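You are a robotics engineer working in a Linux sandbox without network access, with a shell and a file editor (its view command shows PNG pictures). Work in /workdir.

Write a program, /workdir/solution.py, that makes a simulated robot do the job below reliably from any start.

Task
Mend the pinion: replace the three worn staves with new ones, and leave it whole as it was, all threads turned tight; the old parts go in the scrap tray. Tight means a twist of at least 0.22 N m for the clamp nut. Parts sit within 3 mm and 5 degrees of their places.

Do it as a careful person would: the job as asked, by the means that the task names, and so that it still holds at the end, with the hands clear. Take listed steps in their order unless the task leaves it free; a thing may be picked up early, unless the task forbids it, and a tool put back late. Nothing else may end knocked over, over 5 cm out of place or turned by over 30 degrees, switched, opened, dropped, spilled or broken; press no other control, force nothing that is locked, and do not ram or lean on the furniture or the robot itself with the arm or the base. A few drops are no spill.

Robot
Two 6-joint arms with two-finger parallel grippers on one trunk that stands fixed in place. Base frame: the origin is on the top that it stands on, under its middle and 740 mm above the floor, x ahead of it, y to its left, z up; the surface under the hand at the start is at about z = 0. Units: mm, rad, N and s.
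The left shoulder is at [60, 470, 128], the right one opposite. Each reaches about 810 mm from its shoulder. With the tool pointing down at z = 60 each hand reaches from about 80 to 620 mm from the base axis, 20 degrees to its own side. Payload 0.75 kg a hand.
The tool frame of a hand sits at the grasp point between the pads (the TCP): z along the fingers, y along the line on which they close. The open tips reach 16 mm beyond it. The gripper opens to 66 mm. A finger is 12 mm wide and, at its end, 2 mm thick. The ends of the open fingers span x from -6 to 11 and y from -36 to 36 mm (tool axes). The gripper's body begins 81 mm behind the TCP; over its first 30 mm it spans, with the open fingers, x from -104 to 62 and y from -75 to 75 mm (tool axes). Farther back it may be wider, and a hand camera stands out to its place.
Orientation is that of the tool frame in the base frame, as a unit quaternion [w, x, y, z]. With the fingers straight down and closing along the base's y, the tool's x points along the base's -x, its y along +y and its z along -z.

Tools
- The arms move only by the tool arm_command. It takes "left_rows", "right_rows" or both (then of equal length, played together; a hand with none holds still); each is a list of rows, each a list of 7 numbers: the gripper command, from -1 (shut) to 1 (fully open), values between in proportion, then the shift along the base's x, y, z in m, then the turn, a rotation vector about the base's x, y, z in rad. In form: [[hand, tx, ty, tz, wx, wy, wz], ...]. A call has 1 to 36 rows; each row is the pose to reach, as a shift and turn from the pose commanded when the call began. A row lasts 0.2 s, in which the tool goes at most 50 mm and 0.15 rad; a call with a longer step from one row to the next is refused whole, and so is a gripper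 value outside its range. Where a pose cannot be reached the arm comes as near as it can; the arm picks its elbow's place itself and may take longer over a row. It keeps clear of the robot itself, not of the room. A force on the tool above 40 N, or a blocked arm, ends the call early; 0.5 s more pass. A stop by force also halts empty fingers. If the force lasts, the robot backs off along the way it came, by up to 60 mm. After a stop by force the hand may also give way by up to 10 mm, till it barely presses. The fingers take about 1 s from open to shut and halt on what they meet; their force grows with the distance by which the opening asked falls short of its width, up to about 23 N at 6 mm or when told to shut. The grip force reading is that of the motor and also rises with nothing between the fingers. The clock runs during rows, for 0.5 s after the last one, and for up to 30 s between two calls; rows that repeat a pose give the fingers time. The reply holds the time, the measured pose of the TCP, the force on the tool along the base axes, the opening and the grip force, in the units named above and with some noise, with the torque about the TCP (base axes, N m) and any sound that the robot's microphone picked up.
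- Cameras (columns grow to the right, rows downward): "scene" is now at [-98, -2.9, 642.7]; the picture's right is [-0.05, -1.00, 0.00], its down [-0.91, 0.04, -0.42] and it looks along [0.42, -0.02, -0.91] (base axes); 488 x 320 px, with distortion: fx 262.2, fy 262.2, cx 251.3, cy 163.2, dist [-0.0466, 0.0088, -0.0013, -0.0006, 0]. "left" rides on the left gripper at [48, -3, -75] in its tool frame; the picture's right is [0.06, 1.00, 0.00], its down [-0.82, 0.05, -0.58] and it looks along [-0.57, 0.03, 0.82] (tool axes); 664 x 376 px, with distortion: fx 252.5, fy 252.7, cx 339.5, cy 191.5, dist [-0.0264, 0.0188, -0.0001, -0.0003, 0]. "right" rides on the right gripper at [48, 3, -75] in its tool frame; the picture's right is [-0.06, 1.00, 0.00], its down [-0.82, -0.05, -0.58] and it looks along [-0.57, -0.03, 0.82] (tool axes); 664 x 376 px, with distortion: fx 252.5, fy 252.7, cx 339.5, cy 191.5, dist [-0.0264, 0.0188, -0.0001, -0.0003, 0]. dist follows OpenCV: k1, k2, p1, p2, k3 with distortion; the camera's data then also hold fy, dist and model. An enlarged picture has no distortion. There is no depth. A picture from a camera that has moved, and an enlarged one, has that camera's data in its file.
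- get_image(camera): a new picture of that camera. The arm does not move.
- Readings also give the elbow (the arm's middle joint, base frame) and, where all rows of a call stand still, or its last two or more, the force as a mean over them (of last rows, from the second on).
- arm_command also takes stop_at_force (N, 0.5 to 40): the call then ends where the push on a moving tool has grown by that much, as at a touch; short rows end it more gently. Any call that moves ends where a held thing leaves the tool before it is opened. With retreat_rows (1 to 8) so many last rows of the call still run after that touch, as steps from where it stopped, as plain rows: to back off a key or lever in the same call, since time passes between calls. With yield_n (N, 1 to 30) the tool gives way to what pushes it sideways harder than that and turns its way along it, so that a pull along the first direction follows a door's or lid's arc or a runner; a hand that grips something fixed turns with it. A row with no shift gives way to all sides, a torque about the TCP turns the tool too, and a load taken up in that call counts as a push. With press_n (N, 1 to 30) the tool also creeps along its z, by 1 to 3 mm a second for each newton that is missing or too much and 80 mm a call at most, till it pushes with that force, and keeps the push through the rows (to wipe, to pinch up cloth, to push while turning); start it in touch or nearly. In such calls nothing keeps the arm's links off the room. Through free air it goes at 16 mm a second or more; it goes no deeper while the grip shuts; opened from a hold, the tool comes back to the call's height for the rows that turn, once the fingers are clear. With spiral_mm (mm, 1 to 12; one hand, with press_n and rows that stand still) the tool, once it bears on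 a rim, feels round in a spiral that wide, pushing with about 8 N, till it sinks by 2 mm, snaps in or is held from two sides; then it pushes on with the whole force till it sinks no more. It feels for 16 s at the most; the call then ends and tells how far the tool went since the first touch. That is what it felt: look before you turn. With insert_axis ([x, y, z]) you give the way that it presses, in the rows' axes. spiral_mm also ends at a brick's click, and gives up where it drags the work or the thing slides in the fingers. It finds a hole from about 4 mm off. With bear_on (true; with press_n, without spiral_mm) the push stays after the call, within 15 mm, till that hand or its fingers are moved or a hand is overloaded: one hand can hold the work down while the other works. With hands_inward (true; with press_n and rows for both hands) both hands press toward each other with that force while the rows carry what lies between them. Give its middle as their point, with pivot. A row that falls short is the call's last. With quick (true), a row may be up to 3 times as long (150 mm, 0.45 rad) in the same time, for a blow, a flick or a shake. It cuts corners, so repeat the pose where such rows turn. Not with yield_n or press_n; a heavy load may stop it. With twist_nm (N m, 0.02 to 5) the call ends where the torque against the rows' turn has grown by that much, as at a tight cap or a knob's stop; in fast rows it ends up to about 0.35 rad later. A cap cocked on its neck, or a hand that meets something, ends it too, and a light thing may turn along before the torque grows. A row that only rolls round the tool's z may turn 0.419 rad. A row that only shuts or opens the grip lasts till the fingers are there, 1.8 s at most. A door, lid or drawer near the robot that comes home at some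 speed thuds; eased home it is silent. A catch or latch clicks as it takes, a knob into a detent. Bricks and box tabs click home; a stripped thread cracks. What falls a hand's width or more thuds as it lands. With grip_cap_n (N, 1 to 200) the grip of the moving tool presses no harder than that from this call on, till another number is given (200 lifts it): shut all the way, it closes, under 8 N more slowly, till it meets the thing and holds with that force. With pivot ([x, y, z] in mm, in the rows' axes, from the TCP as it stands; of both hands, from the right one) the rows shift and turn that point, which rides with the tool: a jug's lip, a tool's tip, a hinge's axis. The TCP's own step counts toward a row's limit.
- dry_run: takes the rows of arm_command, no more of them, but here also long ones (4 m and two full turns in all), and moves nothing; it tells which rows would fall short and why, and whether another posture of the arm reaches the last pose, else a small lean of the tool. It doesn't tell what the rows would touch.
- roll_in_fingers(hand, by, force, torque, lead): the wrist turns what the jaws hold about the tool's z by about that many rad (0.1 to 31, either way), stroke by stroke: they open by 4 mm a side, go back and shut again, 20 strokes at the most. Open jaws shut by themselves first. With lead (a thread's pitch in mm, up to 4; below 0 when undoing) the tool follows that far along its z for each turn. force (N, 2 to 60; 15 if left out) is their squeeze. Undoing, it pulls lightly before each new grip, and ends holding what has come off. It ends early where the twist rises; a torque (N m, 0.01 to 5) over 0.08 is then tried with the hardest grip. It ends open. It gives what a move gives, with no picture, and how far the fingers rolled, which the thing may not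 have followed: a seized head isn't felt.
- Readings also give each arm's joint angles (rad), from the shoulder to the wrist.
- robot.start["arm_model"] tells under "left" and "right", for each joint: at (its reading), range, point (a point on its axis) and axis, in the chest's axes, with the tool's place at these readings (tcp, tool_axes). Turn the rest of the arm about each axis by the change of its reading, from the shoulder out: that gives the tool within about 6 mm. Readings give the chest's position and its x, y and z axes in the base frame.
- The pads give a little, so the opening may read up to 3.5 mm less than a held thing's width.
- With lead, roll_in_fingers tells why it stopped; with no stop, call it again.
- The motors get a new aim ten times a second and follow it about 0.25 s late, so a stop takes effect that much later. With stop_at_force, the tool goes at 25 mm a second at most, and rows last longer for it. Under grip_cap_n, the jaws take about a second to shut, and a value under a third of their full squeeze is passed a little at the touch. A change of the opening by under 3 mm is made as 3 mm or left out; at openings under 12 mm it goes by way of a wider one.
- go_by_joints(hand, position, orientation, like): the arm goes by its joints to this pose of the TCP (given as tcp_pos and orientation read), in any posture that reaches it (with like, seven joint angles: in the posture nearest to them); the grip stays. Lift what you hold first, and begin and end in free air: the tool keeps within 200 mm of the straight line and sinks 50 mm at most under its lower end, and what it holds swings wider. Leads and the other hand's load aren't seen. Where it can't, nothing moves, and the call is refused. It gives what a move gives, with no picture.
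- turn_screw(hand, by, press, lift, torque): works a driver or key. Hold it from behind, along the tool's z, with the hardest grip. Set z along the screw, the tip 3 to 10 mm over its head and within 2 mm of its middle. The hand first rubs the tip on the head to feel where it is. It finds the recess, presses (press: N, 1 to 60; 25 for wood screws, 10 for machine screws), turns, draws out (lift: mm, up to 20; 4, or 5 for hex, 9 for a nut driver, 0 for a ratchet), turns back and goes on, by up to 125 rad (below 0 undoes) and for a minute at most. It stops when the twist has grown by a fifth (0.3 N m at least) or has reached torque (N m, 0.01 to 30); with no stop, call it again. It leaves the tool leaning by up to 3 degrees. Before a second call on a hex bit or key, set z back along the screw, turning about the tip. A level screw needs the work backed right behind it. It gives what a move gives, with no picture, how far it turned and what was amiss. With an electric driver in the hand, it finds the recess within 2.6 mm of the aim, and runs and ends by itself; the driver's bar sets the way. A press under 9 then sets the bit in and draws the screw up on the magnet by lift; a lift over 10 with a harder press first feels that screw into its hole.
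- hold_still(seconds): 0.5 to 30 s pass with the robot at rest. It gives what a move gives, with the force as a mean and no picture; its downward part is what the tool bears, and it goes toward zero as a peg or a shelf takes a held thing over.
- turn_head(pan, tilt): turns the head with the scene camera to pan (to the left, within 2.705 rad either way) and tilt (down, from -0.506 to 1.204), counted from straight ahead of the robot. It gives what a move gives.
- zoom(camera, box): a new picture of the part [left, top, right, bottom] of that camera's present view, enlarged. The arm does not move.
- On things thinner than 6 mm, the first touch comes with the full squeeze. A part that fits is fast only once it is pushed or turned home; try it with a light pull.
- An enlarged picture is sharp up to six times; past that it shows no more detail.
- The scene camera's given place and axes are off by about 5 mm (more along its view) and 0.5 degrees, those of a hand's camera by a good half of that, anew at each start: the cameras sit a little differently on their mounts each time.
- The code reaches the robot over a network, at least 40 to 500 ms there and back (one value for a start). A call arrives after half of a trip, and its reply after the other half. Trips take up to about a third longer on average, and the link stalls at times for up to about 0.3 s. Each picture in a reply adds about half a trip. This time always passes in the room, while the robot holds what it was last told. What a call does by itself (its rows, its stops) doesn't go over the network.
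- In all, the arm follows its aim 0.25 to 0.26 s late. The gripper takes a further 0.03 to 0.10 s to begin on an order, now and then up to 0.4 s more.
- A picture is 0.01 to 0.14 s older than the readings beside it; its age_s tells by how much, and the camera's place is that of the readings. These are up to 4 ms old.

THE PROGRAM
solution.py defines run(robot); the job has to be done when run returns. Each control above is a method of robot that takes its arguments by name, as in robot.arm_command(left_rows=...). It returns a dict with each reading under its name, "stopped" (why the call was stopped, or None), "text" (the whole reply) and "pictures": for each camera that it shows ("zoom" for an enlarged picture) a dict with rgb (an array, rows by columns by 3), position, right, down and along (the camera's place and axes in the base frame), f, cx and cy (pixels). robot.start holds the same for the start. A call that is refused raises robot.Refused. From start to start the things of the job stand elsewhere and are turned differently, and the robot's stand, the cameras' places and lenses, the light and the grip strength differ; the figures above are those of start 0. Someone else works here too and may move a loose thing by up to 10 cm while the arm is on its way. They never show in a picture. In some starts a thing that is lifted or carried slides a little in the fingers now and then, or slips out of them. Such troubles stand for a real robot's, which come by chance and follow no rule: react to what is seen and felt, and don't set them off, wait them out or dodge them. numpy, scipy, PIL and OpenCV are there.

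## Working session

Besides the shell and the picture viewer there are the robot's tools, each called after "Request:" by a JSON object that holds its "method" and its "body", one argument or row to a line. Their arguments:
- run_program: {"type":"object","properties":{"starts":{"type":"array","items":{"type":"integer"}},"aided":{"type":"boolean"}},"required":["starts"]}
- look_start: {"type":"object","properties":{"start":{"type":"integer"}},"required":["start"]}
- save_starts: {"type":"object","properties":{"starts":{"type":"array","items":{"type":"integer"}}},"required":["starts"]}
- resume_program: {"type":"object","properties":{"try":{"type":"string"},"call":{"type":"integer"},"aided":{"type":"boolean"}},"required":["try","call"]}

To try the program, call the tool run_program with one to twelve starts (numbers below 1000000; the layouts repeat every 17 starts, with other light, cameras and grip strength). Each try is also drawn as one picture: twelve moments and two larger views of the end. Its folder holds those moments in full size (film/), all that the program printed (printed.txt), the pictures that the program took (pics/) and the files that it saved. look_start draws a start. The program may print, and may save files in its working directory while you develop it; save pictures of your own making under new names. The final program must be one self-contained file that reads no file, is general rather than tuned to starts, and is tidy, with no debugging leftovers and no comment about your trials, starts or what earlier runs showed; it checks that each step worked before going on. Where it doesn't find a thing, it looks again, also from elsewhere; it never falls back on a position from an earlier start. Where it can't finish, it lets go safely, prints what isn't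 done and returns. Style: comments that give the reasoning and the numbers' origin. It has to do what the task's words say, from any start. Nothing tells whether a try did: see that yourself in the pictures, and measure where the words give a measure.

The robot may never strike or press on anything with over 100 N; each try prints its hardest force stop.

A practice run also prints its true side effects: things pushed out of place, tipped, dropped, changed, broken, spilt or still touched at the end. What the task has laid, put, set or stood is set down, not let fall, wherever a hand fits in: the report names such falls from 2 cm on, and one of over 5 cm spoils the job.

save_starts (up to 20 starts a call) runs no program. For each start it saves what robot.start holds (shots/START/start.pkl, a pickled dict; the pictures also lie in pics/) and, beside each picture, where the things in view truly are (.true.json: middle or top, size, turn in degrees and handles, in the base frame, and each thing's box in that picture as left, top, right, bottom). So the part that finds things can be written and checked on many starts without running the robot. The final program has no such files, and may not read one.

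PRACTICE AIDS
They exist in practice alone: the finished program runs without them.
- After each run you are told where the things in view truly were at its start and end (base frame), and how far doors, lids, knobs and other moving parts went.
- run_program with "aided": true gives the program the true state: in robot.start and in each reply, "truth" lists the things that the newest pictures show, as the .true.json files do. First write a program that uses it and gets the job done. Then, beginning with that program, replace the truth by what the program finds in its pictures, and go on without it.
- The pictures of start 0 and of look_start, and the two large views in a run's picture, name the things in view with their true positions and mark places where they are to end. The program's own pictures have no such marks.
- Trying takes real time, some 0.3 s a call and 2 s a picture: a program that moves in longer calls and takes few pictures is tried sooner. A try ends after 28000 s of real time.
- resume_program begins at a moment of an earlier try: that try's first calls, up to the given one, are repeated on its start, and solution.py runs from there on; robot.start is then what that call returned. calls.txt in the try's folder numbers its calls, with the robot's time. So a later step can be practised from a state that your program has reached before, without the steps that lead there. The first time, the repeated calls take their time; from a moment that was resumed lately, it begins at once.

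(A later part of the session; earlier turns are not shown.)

```bash
cd /workdir; cat dev/src/25_room.py dev/src/30_arm.py
```

```text
# ---------------------------------------------------------------------------------------------------------------
# The hand's shape, and the room it needs

WIDEST = 66.0                           # the fingers' full opening
PAD_X, TIP_Z = 3.5, 16.0                # the pads' middle lies beside the roll axis; the tips lie beyond the TCP
PADS = np.array([PAD_X, 0.0, TIP_Z / 2])            # the middle of the part of the pads that does the holding


def box(xs, ys, zs):
    return np.array([(x, y, z) for x in xs for y in ys for z in zs], float)


def finger_outline(width):
    """The fingertips' edges in the tool frame, as measured in the hand cameras' pictures."""
    edges = []
    for s in (-1, 1):
        y = s * width / 2
        edges += [line_edge([7, y, TIP_Z], [1, y, TIP_Z], s * Y, RED, 10),
                  line_edge([-1.6, y, 13], [-7.8, y, -24], s * Y, RED, 16),
                  line_edge([9.4, y + s * 2.9, 13], [13.8, y + s * 20.8, -16], -s * Y - Z, RED, 16)]
    edges = np.vstack(edges)
    return edges, np.zeros(len(edges), bool)


def finger_bodies(width):
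    """The fingers as convex bodies in the tool frame: each one's blade, and the carrier behind that."""
    blade = np.vstack([box((-1, 9), (0, 2), [TIP_Z]), box((-13, 19), (0, 42), [-50])])
    carrier = box((-13, 25), (0, 36), (-26, -70))
    return [body * [1, s, 1] + [0, s * width / 2, 0] for body in (blade, carrier) for s in (-1, 1)]


# The gripper's housing with the camera, the fingers' rail, and the wrist.
HAND = [box((-104, 70), (-24, 24), (-74, -130)), box((-40, 40), (-75, 75), (-72, -112)),
        box((-40, 40), (-40, 40), (-112, -240))]


def post_points(posts):
    """Points on the surface of upright cylinders (foot, radius, low, high)."""
    return np.vstack([arc_edge(at_height(foot, z), radius, ANY, 10 + int(radius / 3))[:, 0]
                      for foot, radius, low, high in posts for z in np.arange(high, low, -max(8, radius / 2))])


class Room:
    """Tells how far the hand, or other convex bodies that ride on it, stay from points on what stands about."""

    def __init__(self, bodies, points):
        self.planes, self.points = [ConvexHull(body).equations for body in bodies], points

    def at(self, pos, rot):
        local = (self.points - pos) @ rot
        return min((local @ planes[:, :3].T + planes[:, 3]).max(1).min() for planes in self.planes)


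# ---------------------------------------------------------------------------------------------------------------
# The arms

JOINTS = [0, 1, 3, 4, 5, 6]             # the third of the seven readings belongs to no joint
# Each joint sticks within about this angle of its aim (measured by reversing it in small steps).
STICK = np.array([6, 9, 9, 6, 4, 6]) * 1e-3
# A fading shiver, in multiples of STICK, lets each joint slip to the middle of that band: the hand then comes to
# rest within 0.5 mm of the same place from any side, instead of 5 mm.
SHIVER = [2.4, -2.4, 2.1, -1.9, 1.7, -1.5, 1.3, -1.1, 0.9, -0.7, 0.0]
MAST_ROOM = 200.0                       # this far from the head's mast the hand can turn and lean any way


class Arm:
    """One arm, steered by its joints. `pos` and `rot` are the TCP's pose as calibrated; `aim` is what was asked."""

    def __init__(self, robot, side):
        self.robot, self.side = robot, side
        start = robot.start
        model = start['arm_model'][side]
        self.chest = np.array(start['chest position'])
        self.rest, self.points, self.limits = (np.array(model[k], float)[JOINTS] for k in ('at', 'point', 'range'))
        self.axes = unit(np.array(model['axis'])[JOINTS])
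        self.rest_pos = np.array(model['tcp'])
        self.rest_rot = Rotation.from_matrix(np.array(model['tool_axes']).T).as_matrix()
        self.shoulder = self.chest + self.points[1]
        self.zeros, self.shift = np.zeros(6), np.zeros(3)       # the joints' and the base's errors
        self.sag = np.zeros(6)                                  # how far the joints hang behind their aim at rest
        self.opening = WIDEST
        self.held = self.grip = None                            # the pose in the hand of what it holds, and its width
        self.read(start)
        self.aim, self.astray = self.joints.copy(), True
        self.lens = View(start['pictures'][side])
        self.eye, self.eye_rot = self.in_hand(self.lens.eye, self.lens.rot)
        self.mount = self.eye, self.eye_rot

    # Kinematics

    def chain(self, joints):
        """The TCP's place and axes at these joint angles, and its Jacobian."""
        rot, pos, points, axes = np.eye(3), self.chest, [], []
        turns = turn(self.axes * (joints - self.rest)[:, None])
        for point, axis, own in zip(self.points, self.axes, turns):
            points.append(pos + rot @ point)
            axes.append(rot @ axis)
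            pos, rot = pos + rot @ (point - own @ point), rot @ own
        tcp, axes = pos + rot @ self.rest_pos, np.array(axes)
        return tcp, rot @ self.rest_rot, np.vstack([np.cross(axes, tcp - np.array(points)).T, axes.T])

    def pose(self, joints):
        pos, rot, _ = self.chain(joints + self.zeros)
        return pos + self.shift, rot

    def in_hand(self, pos, rot):
        """A pose in the base frame, told in the tool frame."""
        return self.rot.T @ (pos - self.pos), self.rot.T @ rot

    def in_base(self, pos, rot):
        return self.pos + self.rot @ pos, self.rot @ rot

    def solve(self, pos, rot, near=None, spare=0.0):
        """The joint readings for that pose, elbow up; None if it is out of reach or within `spare` of a limit."""
        if np.linalg.norm(pos - 200 * rot[:, 2] - self.shoulder) > 620:     # the wrist, 200 mm behind the TCP
            return None
        if near is None:
            swing = bearing(pos - self.shoulder) - bearing(self.points[4] - self.points[1])
            near = np.array([self.rest[0] + wrap(swing) * self.axes[0, 2], 0.2, 1.3, 0.0, 1.5, 0.0])
            left = rot @ self.pose(near)[1].T
            near[5] = bearing(left[:, 0]) * self.chain(near)[2][5, 5]
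        joints = near.copy()
        for _ in range(30):
            now, axes, jacobian = self.chain(joints + self.zeros)
            error = np.r_[pos - self.shift - now, rotvec(rot @ axes.T)]
            step = np.linalg.lstsq(jacobian, error, rcond=None)[0]
            joints += step * min(1.0, 0.3 / max(np.abs(step).max(), 1e-12))
            if np.abs(step).max() < 1e-4:
                joints[5] = wrap(joints[5])
                # The elbow is kept 0.3 rad from straight, where the arm would lose its hold on the distance.
                low, high = self.limits[:, 0] + [0, 0, 0.27, 0, 0, 0] + spare, self.limits[:, 1] - spare
                return joints if np.all((low < joints) & (joints < high)) else None
        return None

    def reaches(self, pos, rot, spare=0.1):
        return self.solve(pos, rot, spare=spare) is not None

    def within_reach(self, pos, rot, about=None):
        """The pose, with the wrist leaning toward the shoulder about the TCP or a given point as far as need be."""
        about = pos if about is None else about
        axis = np.cross(Z, heading(bearing(self.shoulder - pos)))
        for lean in turn(axis * np.arange(0, 0.9, 0.05)[:, None]):
            if self.reaches(about + lean @ (pos - about), lean @ rot, 0.05):
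                return about + lean @ (pos - about), lean @ rot
        raise Mishap(f'the {self.side} arm cannot reach {np.round(pos)}')

    def way_up(self, pos, rot, height):
        """Poses that lead from this one straight up to `height`, and there away from the mast."""
        height = max(height, pos[2])
        places = [at_height(pos, z) for z in np.linspace(pos[2], height, 2 + int((height - pos[2]) / 25))[1:]]
        if gap(pos, ORIGIN) < MAST_ROOM:
            places.append(at_height(MAST_ROOM * heading(bearing(pos)), height))
        return [self.within_reach(place, rot) for place in places]

    # Moving

    def read(self, reply):
        """Take a reply's readings. The angles come rounded to 0.1 degree, so the TCP's place refines them."""
        joints = np.array(reply[self.side + '_joint angles'])[JOINTS]
        tcp, _, jacobian = self.chain(joints)
        lever = jacobian[:3]
        trust = np.eye(3) * (0.15 / 6e-4) ** 2      # the place's noise over the angles' noise
        self.joints = joints + lever.T @ np.linalg.solve(lever @ lever.T + trust, reply[self.side + '_tcp_pos'] - tcp)
        self.pos, self.rot = self.pose(self.joints)
        self.width = reply[self.side + '_width']
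        self.torque = np.array(reply[self.side + '_wrist_torque'])
        self.reply = reply

    def play(self, aims):
        """Send the joints through these aims, one a row."""
        grip = 2 * self.opening / WIDEST - 1
        for first in range(0, len(aims), 36):
            part = aims[first:first + 36]
            pos, rot, _ = self.chain(self.aim)
            rows, twist = [], np.zeros(3)
            for aim in part:
                there, axes, _ = self.chain(aim)
                short = rotvec(axes @ rot.T)        # past a half turn the vector must go on growing, not flip
                twist = min((short, short - 2 * np.pi * unit(short)), key=lambda v: np.linalg.norm(v - twist))
                rows.append([float(v) for v in (grip, *((there - pos) / 1000), *twist)])
            self.read(self.robot.arm_command(**{self.side + '_rows': rows}))
            self.aim = part[-1]
            if self.reply['stopped']:
                # The robot has then set an aim of its own, which is only roughly known until the next `jump`.
                self.aim = self.joints + (0 if 'measured' in self.reply['stopped'] else self.sag)
                self.astray = True
                raise Mishap(f'the {self.side} arm was stopped: {self.reply["stopped"]}')
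            if self.held and not self.holds():
                raise Mishap(f'the {self.side} hand lost its hold')

    def holds(self):
        return self.held is not None and self.width > self.grip - 4

    def jump(self, pos, rot):
        """Let the robot itself bring the hand to a pose in free air; afterwards its aim is known exactly."""
        aim = self.solve(pos, rot) + self.sag
        there, axes, _ = self.chain(aim)
        quaternion = np.roll(Rotation.from_matrix(axes).as_quat(), 1)
        self.read(self.robot.go_by_joints(hand=self.side, position=there.tolist(), orientation=quaternion.tolist(),
                                          like=np.insert(aim, 2, 0.0).tolist()))
        self.aim, self.astray = aim, False

    def shiver(self, size=1.0):
        self.play([self.aim + STICK * size * each for each in SHIVER])

    def target(self):
        """The pose in which the arm would come to rest with nothing in its way."""
        return self.pose(self.aim - self.sag)

    def glide(self, pos, rot, step=10.0, calm=False, pivot=ORIGIN):
        """Move the point `pivot` (tool frame) in a straight line, `step` mm a row; with calm, shiver at the end."""
        pos0, rot0 = self.target()
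        twist = rotvec(rot @ rot0.T)
        a, b = pos0 + rot0 @ pivot, pos + rot @ pivot
        length = max(np.linalg.norm(b - a), np.linalg.norm(pos - pos0))
        count = int(np.ceil(max(length / step, np.linalg.norm(twist) / min(0.1, step / 100), 1e-6)))
        joints, aims = self.aim - self.sag, []
        for share in np.arange(1, count + 1) / count:
            axes = turn(twist * share) @ rot0
            before, joints = joints, self.solve(a + (b - a) * share - axes @ pivot, axes, joints, -0.05)
            if joints is None or np.abs(joints - before).max() > 1.0:
                raise Mishap(f'the {self.side} arm cannot reach {np.round(pos)}')
            # Each moving joint is led by its sticking angle, so that the hand keeps to the line.
            aims.append(joints + self.sag + 0.8 * STICK * np.tanh((joints - before) / 1e-3))
        rest = joints + self.sag
        self.play(aims + ([rest + STICK * each for each in SHIVER] if calm else aims[-1:] * 2 + [rest]))

    def swing(self, *poses):
        """Take the TCP briskly through poses in free air. The hand turns as its joints do, which spares their ends."""
        joints, aims = self.aim - self.sag, []
        for pos, rot in poses:
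            begin, goal = self.pose(joints)[0], self.solve(pos, rot)
            if goal is None:
                raise Mishap(f'the {self.side} arm cannot reach {np.round(pos)}')
            axes = [self.pose(joints + (goal - joints) * s)[1] for s in np.linspace(0, 1, 9)]
            angle = 8 * max(np.linalg.norm(rotvec(b @ a.T)) for a, b in zip(axes, axes[1:]))
            count = int(np.ceil(max(np.linalg.norm(pos - begin) / 30, angle / 0.13, 1e-6)))
            dwell = 2 if count > 1 else 0       # the arm trails by over a row, and would cut the corners
            aims += aims[-1:] * dwell
            for share in np.arange(1, count + 1) / count:
                between = joints + (goal - joints) * share
                straight = self.solve(begin + (pos - begin) * share, self.pose(between)[1], between, -0.25)
                if straight is None:
                    raise Mishap(f'the {self.side} arm finds no way to {np.round(pos)}')
                aims.append(straight + self.sag)
            aims += aims[-1:] * dwell
            joints = goal
        self.play(aims + aims[-1:])

    def travel(self, pos, rot, height):
        """Up to `height`, across, and down to the pose."""
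        up = self.way_up(*self.target(), height)
        if self.astray:
            self.swing(*up)
            self.jump(*up[-1])
            up = []
        self.swing(*up, *self.way_up(pos, rot, height)[::-1], (pos, rot))

    def place(self, pos, rot, within=1.0, point=ORIGIN, tries=4):
        """Bring the hand to rest in free air with `point` (tool frame) that near its place; learns the sag."""
        for attempt in range(tries):
            self.glide(pos, rot, calm=True)
            # Later rounds learn only in part, since what is left then is mostly chance.
            self.sag = self.sag + (self.aim - self.joints - self.sag) * (1.0 if attempt == 0 else 0.6)
            miss = self.pos + self.rot @ point - pos - rot @ point
            if np.linalg.norm(miss * [1, 1, 0.6]) < within:
                break

    def lift(self, by, step=10.0):
        pos, rot = self.target()
        self.glide(pos + by * Z, rot, step)

    def lower(self, pos, rot, step=4.0):
        """Glide down to a pose. Friction leaves the hand some 3 mm short, which a second move makes up."""
        self.glide(pos, rot, step)
        short = self.pos[2] - pos[2]
        if short > 6.5:
            raise Mishap(f'something is in the way of the {self.side} hand')
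        if short > 0.8:
            self.lift(-short, 2.0)

    def roll(self, by):
        """Turn the hand about its own axis, anticlockwise as seen from above."""
        count = int(np.ceil(abs(by) / 0.3 + 1e-6))
        step = np.eye(6)[5] * by / count * np.sign(self.chain(self.aim)[2][5, 5])
        self.play([self.aim + step * min(i + 1, count) for i in range(count + 1)])

    def twist(self, by, about, rise=0.0):
        """Turn the hand about the vertical through a point, anticlockwise as seen from above."""
        parts = int(np.ceil(abs(by) / 2))
        for _ in range(parts):
            pos, rot = self.target()
            self.glide(about + turn(by / parts * Z) @ (pos - about) + rise / parts * Z, turn(by / parts * Z) @ rot,
                       pivot=rot.T @ (about - pos))

    def lag(self):
        """How far the hand is held off its target; each mm stands for about 2.5 N."""
        return self.pos - self.target()[0]

    def ease(self):
        """Take off the push against whatever bears the hand."""
        self.lift(self.lag()[2] - 1.0, 2.0)

    def touch(self, most):
        """Sink by up to `most` mm until something bears the hand, then take the weight off again."""
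        free = self.lag()[2]
        for _ in range(int(most / 2.5)):
            self.lift(-2.5, 1.25)
            if self.lag()[2] - free > 4.0:      # more than the joints' sticking can account for
                self.ease()
                return True
        return False

    def fingers(self, opening):
        """Open or shut the fingers in place; 0 grips with the full force."""
        self.opening, self.held = opening, None
        self.play([self.aim] * (3 + int(abs(opening - self.width) / 12)))       # some 13 mm a row, begun late

    def seize(self, pos, rot, width):
        """Shut the fingers on a thing of that width which has this pose."""
        self.fingers(0)
        if abs(self.width - width) > 3:
            raise Mishap(f'the fingers shut to {self.width:.0f} mm, not to {width:.0f}')
        pos, rot = self.in_hand(pos, rot)
        self.held, self.grip = (pos * [1, 0, 1], rot), width        # the pads have centred it

    def holding_at(self, place, rot):
        """The tool's pose, close to the axes `rot`, in which the held thing stands upright at `place`."""
        return with_point_at(place, upright(rot @ self.held[1][:, 2]) @ rot, self.held[0])

    # Looking

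    def look(self, around=None, zoom=2.5):
        """A picture from the hand's camera, enlarged about a point if one is given, with the fingers masked."""
        camera = self.in_base(self.eye, self.eye_rot)
        if around is None:
            picture = self.robot.get_image(camera=self.side)['pictures'][self.side]
        else:
            part = self.lens.placed(*camera).box(around, zoom)
            picture = self.robot.zoom(camera=self.side, box=part)['pictures']['zoom']
        view = View(picture).placed(*camera)
        for body in finger_bodies(self.width):
            view.hide(self.pos + body @ self.rot.T, view.focal[0] / 80)
        return view

    def see_held(self, view, shape):
        """Find how the held thing lies now. It can only have slid along the pads, or swivelled between them."""
        pos, rot = self.held
        point = rot.T @ (PADS - pos)
        fit = locate(view.placed(self.eye, self.eye_rot), about(shape, point), PADS, rot, [2, 1, 3, 0.02, 0.04, 0.02],
                     12, np.arange(-8, 9) * 0.03, Y, (X, Z))
        if fit.share < SEEN:
            raise Mishap('the part does not show in the hand')
        self.held = fit.pos - fit.rot @ point, fit.rot

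    def find_fingers(self):
        """Find where the camera truly sits on the hand (up to 7 mm from its given place) from the fingertips."""
        def shape(eye):
            return finger_outline(self.width)
        reply = self.robot.zoom(camera=self.side, box=self.lens.placed(*self.mount).box(10 * Z, 1.7))
        view = View(reply['pictures']['zoom']).placed(*self.mount)
        fit = max((locate(view, shape, view.rot[:, 2] * depth, LEVEL, [4, 4, 4] + [0.003] * 3, 12, across=view.rot.T)
                   for depth in (-5, 0, 5)), key=lambda fit: fit.count)
        if fit.share < 0.7:
            return False
        self.mount = self.eye, self.eye_rot = fit.rot.T @ (view.eye - fit.pos), fit.rot.T @ view.rot
        return True

    def calibrate(self, sightings, pos, rot):
        """Solve the arm's errors from sightings of a thing that truly has the pose (pos, rot).

        A sighting holds the joints' readings and the thing's pose in the camera's frame. Unknown are the joints'
        zeros, a shift of the base that takes up the scene camera's error, and what is left of the hand camera's.
        Returns the largest miss that remains, in mm.
        """
        # How large each of these errors runs: the wrist's joints are the worst.
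        usual = np.r_[0.02, 0.01, 0.012, 0.04, 0.04, 0.04, 5, 5, 0.7, [0.4] * 3, [0.004] * 3]
        noise = np.r_[[0.35] * 3, [0.003] * 3]

        def take(errors):
            self.zeros, self.shift = errors[:6], errors[6:9]
            self.eye, self.eye_rot = self.mount[0] + errors[9:12], turn(errors[12:]) @ self.mount[1]
            misses = []
            for joints, seen_pos, seen_rot in sightings:
                tcp, axes = self.pose(joints)
                misses.append(np.r_[tcp + axes @ (self.eye + self.eye_rot @ seen_pos) - pos,
                                    rotvec(axes @ self.eye_rot @ seen_rot @ rot.T)])
            return np.array(misses)

        solved = least_squares(lambda e: np.r_[(take(e * usual) / noise).ravel(), e], np.zeros(15)).x * usual
        worst = np.linalg.norm(take(solved)[:, :3], axis=1).max()
        self.read(self.reply)
        return worst
```

```bash
cd /workdir; cat dev/src/40_bench.py dev/src/50_clamp.py
```

```text
# ---------------------------------------------------------------------------------------------------------------
# The bench as a whole: what stands where, and which arm is out

CLEAR_Z = 215.0                         # the TCP's height at which fingers, nut and disc pass over the pinion
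CARRY_Z = 275.0                         # and that at which a stave's lower tip does
HEAD_POSES = [(0.0, 1.05), (0.4, 0.95), (-0.4, 0.95), (0.0, 0.7)]       # pan and tilt; the first takes in the bench


class Bench:
    """Finds the pinion, and calibrates both arms on it. `centre` and `axes` are the pose of the pinion's foot."""

    def __init__(self, robot):
        self.robot = robot
        self.arms = [Arm(robot, side) for side in ('left', 'right')]
        self.out = None         # the arm that is at work; the other is parked
        self.head = None

    def nearest(self, place):
        return min(self.arms, key=lambda arm: gap(arm.shoulder, place))

    @staticmethod
    def parked(arm):
        """High and to the arm's own side, where it hides nothing from the scene camera."""
        pos = np.array([290.0, np.sign(arm.shoulder[1]) * 400, 320.0])
        return pos, hand_axes(bearing(arm.shoulder - pos))

    def use(self, arm):
        """Make room for this arm, or with None park both."""
        if self.out not in (None, arm):
            self.out.travel(*self.parked(self.out), CARRY_Z if self.out.held else CLEAR_Z)
        self.out = arm
        return arm

    def overviews(self):
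        """Pictures of the bench with the arms out of the way, from one pose of the head after another."""
        self.use(None)
        for pose in HEAD_POSES:
            if pose != self.head:
                self.robot.turn_head(pan=pose[0], tilt=pose[1])
                self.head = pose
            yield View(self.robot.get_image(camera='scene')['pictures']['scene'])

    def survey(self):
        for arm in self.arms:
            pos, rot = self.parked(arm)
            arm.jump(pos, rot)
            arm.place(pos, rot, within=3)
            # Dark things behind the fingers can spoil their outline, so another background is tried if need be.
            for side in (0.0, 1.0, -1.0):
                arm.swing((pos, turn(side * Z) @ rot))
                if arm.find_fingers():
                    break
            else:
                raise Trouble(f'the {arm.side} camera does not see its fingers')
        self.find_pinion()
        for arm in sorted(self.arms, key=lambda arm: -gap(arm.shoulder, self.centre)):
            self.calibrate(self.use(arm))

    def find_pinion(self):
        """The ring of dark holes in the top disc is like nothing else on the bench."""
        for view in self.overviews():
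            plan = Plan(view, (280, 0), (260, 400), DISC_Z + DISC_THICK)
            for _, place, angle in plan.match(plan.dark_spots(), holes_stamp, 68, np.radians(np.arange(0, 45, 5)), 2):
                close = View(self.robot.zoom(camera='scene', box=view.box(place, 3))['pictures']['zoom'])
                fit = locate(close, disc_shape, at_height(place, DISC_Z), LEVEL, [5, 5, 5, 0.01, 0.01, 0.1], 20,
                             angle + np.array([-0.1, 0, 0.1]))
                if fit.share > SEEN:
                    self.centre = at_height(close.on_level(close.pixels(fit.pos), DISC_Z), 0)
                    self.axes = turn(wrap(yaw_of(fit.rot), np.pi / 4) * Z)
                    return
        raise Trouble('the pinion was not found')

    def calibrate(self, arm):
        """Look at the top disc from several sides and leans; four such views tell the arm's errors apart."""
        disc, home, sightings = self.centre + DISC_Z * Z, bearing(arm.shoulder - self.centre), []
        for side, lean, z in ((0, 0, 235), (1.2, 0, 215), (-1.2, 0, 215), (0, 0.4, 210), (0.6, 0.2, 225), (-0.6, 0.2, 225)):
            pos = at_height(disc + heading(home + side) * (35 + 120 * lean), z)
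            arm.travel(*arm.within_reach(pos, hand_axes(home + side, lean), disc), CLEAR_Z)
            arm.place(*arm.target(), tries=1)
            view = arm.look()
            # Before the first sighting the hand may be 6 degrees and 30 mm from where it is read.
            fit = locate(view, disc_shape, disc, self.axes, [10, 10, 10, 0.1, 0.1, 0.1], 15 if sightings else 35,
                         np.array([-0.1, 0, 0.1]))
            if fit.share > SEEN:
                sightings.append((arm.joints, view.rot.T @ (fit.pos - view.eye), view.rot.T @ fit.rot))
                if arm.calibrate(sightings, disc, self.axes) < 1.5 and len(sightings) >= 4:
                    return
        raise Trouble(f'the {arm.side} arm could not be calibrated')

    def not_bench(self, view, z):
        """A plan of the level z, with how unlike the bench's wood each cell is; the robot and the pinion left out."""
        plan = Plan(view, (320, 0), (360, 480), z, 3.0)
        feature = plan.unlike_wood()
        for place, radius in [(self.centre, 95), (ORIGIN, 70)] + [(arm.shoulder, 100) for arm in self.arms]:
            plan.leave_out(place, radius)
        return plan, feature

    def find_oblong(self, name, size, z):
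        """The rough place and yaw of the rack or the tray, told by the size of its patch on the wood."""
        for view in self.overviews():
            plan, feature = self.not_bench(view, z)
            score, place, yaw = plan.match(feature, block(*size, 22), 135, np.radians(np.arange(0, 180, 5)))[0]
            if score > 0.42:
                return at_height(place, 0), yaw
        raise Trouble(f'the {name} was not found')

    def likely_places(self, last, stamp, size, z, holes=False):
        """Where a loose thing may be: where it was last, then what looks like it in the scene camera."""
        yield last
        for view in self.overviews():
            plan, feature = self.not_bench(view, z)
            found = plan.match(plan.dark_spots() if holes else feature, stamp, size, np.radians(np.arange(0, 180, 7.5)), 6)
            for score, place, _ in sorted(found, key=lambda match: gap(match[1], last) / 1000 - match[0])[:3]:
                if score > 0.2:
                    yield at_height(place, 0)

    def free_spot(self, arm, radius, taken=()):
        """A bare place on the bench, near the pinion, for a thing of that radius; `taken` are (place, radius)."""
        plan, feature = self.not_bench(next(self.overviews()), 0)
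        for place, size in [(self.centre, 105), *taken]:
            plan.leave_out(place, size)
        bare = plan.known & ~ndimage.binary_opening(feature > 0.35, np.ones((3, 3)))     # seams and grain are thin
        room = ndimage.distance_transform_edt(np.pad(bare, 1))[1:-1, 1:-1] * plan.step - radius
        places, room = plan.points[::3, ::3].reshape(-1, 3), room[::3, ::3].ravel()
        worth = np.minimum(room, 50) - 0.1 * np.linalg.norm(places - self.centre, axis=1)
        for i in np.argsort(-worth):
            place = places[i]
            # Only the bench between the arms' bases is known to be level with them.
            if room[i] > 10 and place[0] > 60 and abs(place[1]) < 420 and gap(place, ORIGIN) > 170 and \
                    gap(place, arm.shoulder) > 200 and self.in_reach(arm, place + 150 * Z):
                return place
        raise Trouble('there is no free place on the bench')

    def in_reach(self, arm, place):
        """Whether the arm can take a thing there from straight above."""
        return arm.reaches(place + 60 * Z, hand_axes(self.facing(arm, place)), 0.05)

    @staticmethod
    def facing(arm, place):
        """The best side for the camera: toward the shoulder spares the wrist's ends, toward the mast the hand's back."""
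        home = bearing(arm.shoulder - place)
        return home + np.clip(wrap(bearing(-place) - home) / 2, -0.7, 0.7)

    def look_down(self, arm, place, side, distance, zoom=None, height=CLEAR_Z):
        """Look at a place from that far above. The fingers leave the view clear about 18 degrees off the vertical."""
        pos = place + heading(side) * (0.32 * distance - arm.eye[0]) + (distance + arm.eye[2]) * Z
        self.use(arm).travel(*arm.within_reach(pos, hand_axes(side), place), height)
        return arm.look(place, zoom) if zoom else arm.look()

    def standing(self, arm):
        """What stands fixed about an arm, as posts: the mast, with a margin, and its own base."""
        return [(ORIGIN, 42.0, 60.0, 450.0), (ORIGIN, 60.0, 0.0, 120.0), (arm.shoulder, 80.0, 0.0, 200.0)]


# ---------------------------------------------------------------------------------------------------------------
# The nut and the top disc

NUT_HELD = np.array([0.7, 0.0, 23.5])   # the nut's base in the tool frame when the pads hold its wings' tips
HUB_HELD = np.array([PAD_X, 0.0, 36.0])             # the disc's underside when they hold its hub
NUT_WIDTH, HUB_WIDTH = 53.0, 41.2       # the opening as read with each
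NUT_LOOSE_Z = 162.0                     # where the nut's base rests on the stud before the thread takes
# The tips' grip slips at about 0.3 N m. For more the fingers stand as a fork, 30 mm apart, and push on the wings'
# faces, which they meet 53 degrees from crosswise.
FORK, FORK_PLAY = 30.0, 0.93
TIGHT = 0.38                            # N m beyond the wrist's friction; well over the 0.22 asked, as readings are rough


def next_from(begin, angle, way):
    """The first bearing from `begin` on, going that way round, which equals `angle` but for half turns."""
    return begin + way * ((way * (angle - begin)) % np.pi)


class Clamp:
    """Takes the nut and the top disc off and puts them back, with the arm that is nearer."""

    def __init__(self, bench):
        self.bench = bench
        self.arm = bench.nearest(bench.centre)
        self.side = bench.facing(self.arm, bench.centre)        # strokes of the wrist lie evenly about this bearing
        self.nut = bench.centre + NUT_Z * Z         # where each was last seen or put
        self.disc = bench.centre + DISC_Z * Z
        self.wings = self.disc_home = None
        self.disc_spot = bench.free_spot(self.arm, DISC_R)

    def see_nut(self, place):
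        view = self.bench.look_down(self.arm, place + 12 * Z, self.bench.facing(self.arm, place), 130, 2.0)
        fit = locate(view, nut_shape, place, LEVEL, [3, 3, 3, 0.01, 0.01, 0.1], 22, np.radians(np.arange(0, 180, 10)))
        if fit.share > SEEN:
            self.nut, self.wings = fit.pos, yaw_of(fit.rot)
            return fit

    def see_disc(self, place):
        view = self.bench.look_down(self.arm, place + DISC_THICK * Z, self.bench.facing(self.arm, place), 190)
        fit = locate(view, bare_disc_shape, place, LEVEL, [3, 3, 4, 0.03, 0.03, 0.1], 25, np.radians(np.arange(0, 90, 5)))
        if fit.share > SEEN:
            fit.rot = fit.rot @ turn(blind_hole(view, fit.pos, fit.rot) // 2 * np.pi / 2 * Z)
            self.disc = fit.pos
            return fit

    def find_nut(self):
        for place in self.bench.likely_places(self.nut, block(34, 34, 25), 50, 10):
            if self.bench.in_reach(self.arm, place) and (fit := self.see_nut(place)):
                return fit
        raise Trouble('the nut was not found')

    def find_disc(self):
        for place in self.bench.likely_places(self.disc, holes_stamp, 68, DISC_THICK, holes=True):
            if self.bench.in_reach(self.arm, place) and (fit := self.see_disc(place)):
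                return fit
        raise Trouble('the top disc was not found')

    def come_down(self, place, side, point):
        """Bring the open hand down over a thing, so that its `place` comes to lie at `point` in the tool frame."""
        pos, rot = with_point_at(place, hand_axes(side), point)
        self.arm.opening = WIDEST
        self.arm.travel(pos + 30 * Z, rot, pos[2] + 30)
        self.arm.place(pos + 30 * Z, rot)
        self.arm.lower(pos, rot)

    def set_down(self, spot):
        """Carry what the hand holds to the spot, feel for the bench and let go. Gives the thing's place."""
        arm = self.arm
        pos, rot = arm.holding_at(spot + 30 * Z, hand_axes(self.bench.facing(arm, spot)))
        arm.travel(pos, rot, CLEAR_Z)
        arm.place(pos, rot, tries=1)
        arm.lower(pos - 18 * Z, rot)
        if not arm.touch(30):
            raise Mishap('the bench was not felt')
        place = at_height(arm.in_base(*arm.held)[0], 0)
        arm.fingers(WIDEST)
        arm.lift(40)
        return place

    # The thread

    def turned(self, angle):
        self.wings += angle
        self.nut = self.nut + angle / (2 * np.pi) * PITCH * Z

    def stand_fork(self, way):
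        """Stand the fingers across the wings, to turn them that way round; gives the hand's bearing."""
        side = next_from(self.side - way * 2.0, self.wings + way * 0.4, way)        # 0.4 takes up some of the play
        self.come_down(self.nut, side, np.array([PAD_X, 0, NUT_HELD[2] + 1.5]))
        self.arm.fingers(FORK)
        return side

    def stroke(self, way):
        """Grip the wings' tips and turn, 1 to undo or -1 to do up, to the end of the wrist's stroke."""
        arm = self.arm
        side = next_from(self.side - way * (np.pi / 2 + 0.1), self.wings + np.pi / 2, way)
        pos, rot = with_point_at(self.nut, hand_axes(side), NUT_HELD)
        arm.roll(side - self.side - wrap(yaw_of(arm.target()[1]) - self.side))
        if np.linalg.norm(arm.pos - pos) > 2.2:
            arm.place(pos, rot, 1.5)
        arm.seize(self.nut, turn(self.wings * Z), NUT_WIDTH)
        arm.roll(self.side + way * np.pi / 2 - side)
        self.turned(self.side + way * np.pi / 2 - side)

    def comes_along(self):
        """Pull on the held nut with some 15 N: on its thread it stays where it is."""
        arm, before = self.arm, self.arm.pos[2]
        arm.lift(8 + arm.lag()[2], 2.5)
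        if arm.pos[2] - before > 3:
            return True
        arm.lift(self.nut[2] + NUT_HELD[2] - arm.target()[0][2], 3)
        return False

    def nut_off(self):
        arm = self.arm
        spot = self.bench.free_spot(arm, 35, [(self.disc_spot, 100)])
        if not arm.held:
            if self.find_nut().pos[2] < DISC_Z:
                return
            # Its first turn may be stiff, so the fork makes it.
            self.stand_fork(1)
            arm.twist(FORK_PLAY, self.nut)
            self.turned(0.4)
            while True:
                arm.fingers(WIDEST)
                self.stroke(1)
                if self.nut[2] > NUT_LOOSE_Z - 4 and self.comes_along():
                    break
                if self.nut[2] > STUD_Z + 1:
                    raise Mishap('the nut does not come off')
            arm.lift(25)
        self.nut = self.set_down(spot)

    def nut_on(self):
        """Start the nut on the stud, and run it down to within a turn and a half of its seat."""
        arm = self.arm
        if not arm.held:
            fit = self.find_nut()
            if fit.pos[2] > DISC_Z and fit.pos[2] < NUT_LOOSE_Z - 2:
                return
            side = next_from(self.bench.facing(arm, fit.pos) - np.pi / 2, self.wings + np.pi / 2, 1)
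            self.come_down(fit.pos, side, NUT_HELD)
            arm.seize(fit.pos, fit.rot, NUT_WIDTH)
        stud, rot = self.disc_home[0] - DISC_Z * Z, hand_axes(self.side + np.pi / 2)
        hover = stud + (STUD_Z + 14) * Z
        arm.travel(*arm.holding_at(hover, rot), CLEAR_Z)
        arm.place(*arm.target(), tries=1)
        arm.see_held(arm.look(hover + 15 * Z, 2.0), nut_shape)
        arm.place(*arm.holding_at(hover, rot), 0.6, arm.held[0], 6)
        self.nut, self.wings = stud + NUT_LOOSE_Z * Z, self.side
        arm.glide(*arm.holding_at(self.nut - 5 * Z, rot), 2)
        arm.shiver(0.6)                 # the stud's tip centres the nut when it is jiggled
        arm.twist(-np.pi, self.nut)
        self.turned(-np.pi)
        if self.comes_along():
            raise Mishap('the thread did not take')
        while self.nut[2] > stud[2] + NUT_Z + 2.5:
            arm.fingers(WIDEST)
            self.stroke(-1)
        arm.fingers(WIDEST)
        arm.lift(30)

    def tighten(self):
        arm = self.arm
        if not self.see_nut(self.nut):
            raise Mishap('the nut does not show on the stud')
        for _ in range(8):
            side, torques = self.stand_fork(-1), []
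            while side > self.side - 1.85 or len(torques) < 6:
                arm.twist(-0.12, self.nut)      # on its seat the twist grows by 0.2 N m in such a step
                side -= 0.12
                torques.append(arm.torque[2])
                # The first three steps only take up the play, so they tell the wrist's own friction.
                if len(torques) > 3 and torques[-1] - np.mean(torques[:3]) > TIGHT:
                    arm.twist(0.3, self.nut)
                    arm.fingers(WIDEST)
                    arm.lift(30)
                    if not self.see_nut(self.nut) or self.nut[2] - self.disc_home[0][2] > HUB_TOP + 2:
                        raise Trouble('the nut is tight before it is home')
                    return
            self.turned(min(side + FORK_PLAY - self.wings, 0) % -np.pi)
            self.wings = side + FORK_PLAY
            arm.fingers(WIDEST)
        raise Trouble('the nut does not get tight')

    # The disc

    def disc_off(self):
        arm = self.arm
        if not arm.held:
            fit = self.find_disc()
            if fit.pos[2] < SEAT_Z:
                return
            self.disc_home = self.disc_home or (fit.pos, turn(yaw_of(fit.rot) * Z))
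            self.come_down(fit.pos, self.side, HUB_HELD)
            arm.seize(fit.pos, fit.rot, HUB_WIDTH)
            arm.lift(20, 2.5)
            arm.lift(CLEAR_Z + 5 - arm.pos[2], 5)
        self.disc = self.set_down(self.disc_spot)

    def disc_on(self):
        arm, (home, axes) = self.arm, self.disc_home
        if not arm.held:
            fit = self.find_disc()
            # The turn that the disc needs is shared out between the hand's bearings here and over the pinion.
            here, there = self.bench.facing(arm, fit.pos), self.side + wrap(yaw_of(fit.rot) - yaw_of(axes))
            self.come_down(fit.pos, here + wrap(there - here) / 2, HUB_HELD)
            arm.seize(fit.pos, fit.rot, HUB_WIDTH)

        def over(height):
            return with_point_at(home + height * Z, axes @ arm.held[1].T, arm.held[0])
        hover = STUD_Z + 14 - DISC_Z
        arm.travel(*over(hover), CLEAR_Z)
        arm.place(*arm.target(), tries=1)
        arm.see_held(arm.look(), bare_disc_shape)
        arm.place(*over(hover), 0.6, arm.held[0], 6)
        # First the arbor's taper and then the tenons' chamfers lead it, each over some 2.5 mm sideways.
        for height in (45, 30, 15, 5, -5):
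            arm.glide(*over(height), 2.5)
            if arm.lag()[2] > 7 - min(height, 0):
                arm.shiver(0.8)
            if arm.lag()[2] > 8 - min(height, 0):
                raise Mishap('the top disc does not go down')
        arm.ease()
        arm.fingers(WIDEST)
        arm.lift(40)
        fit = self.see_disc(home)
        if not fit or np.linalg.norm(fit.pos - home) > 2.5 or np.linalg.norm(rotvec(fit.rot @ axes.T)) > 0.05:
            raise Mishap('the top disc does not sit as it did')
```

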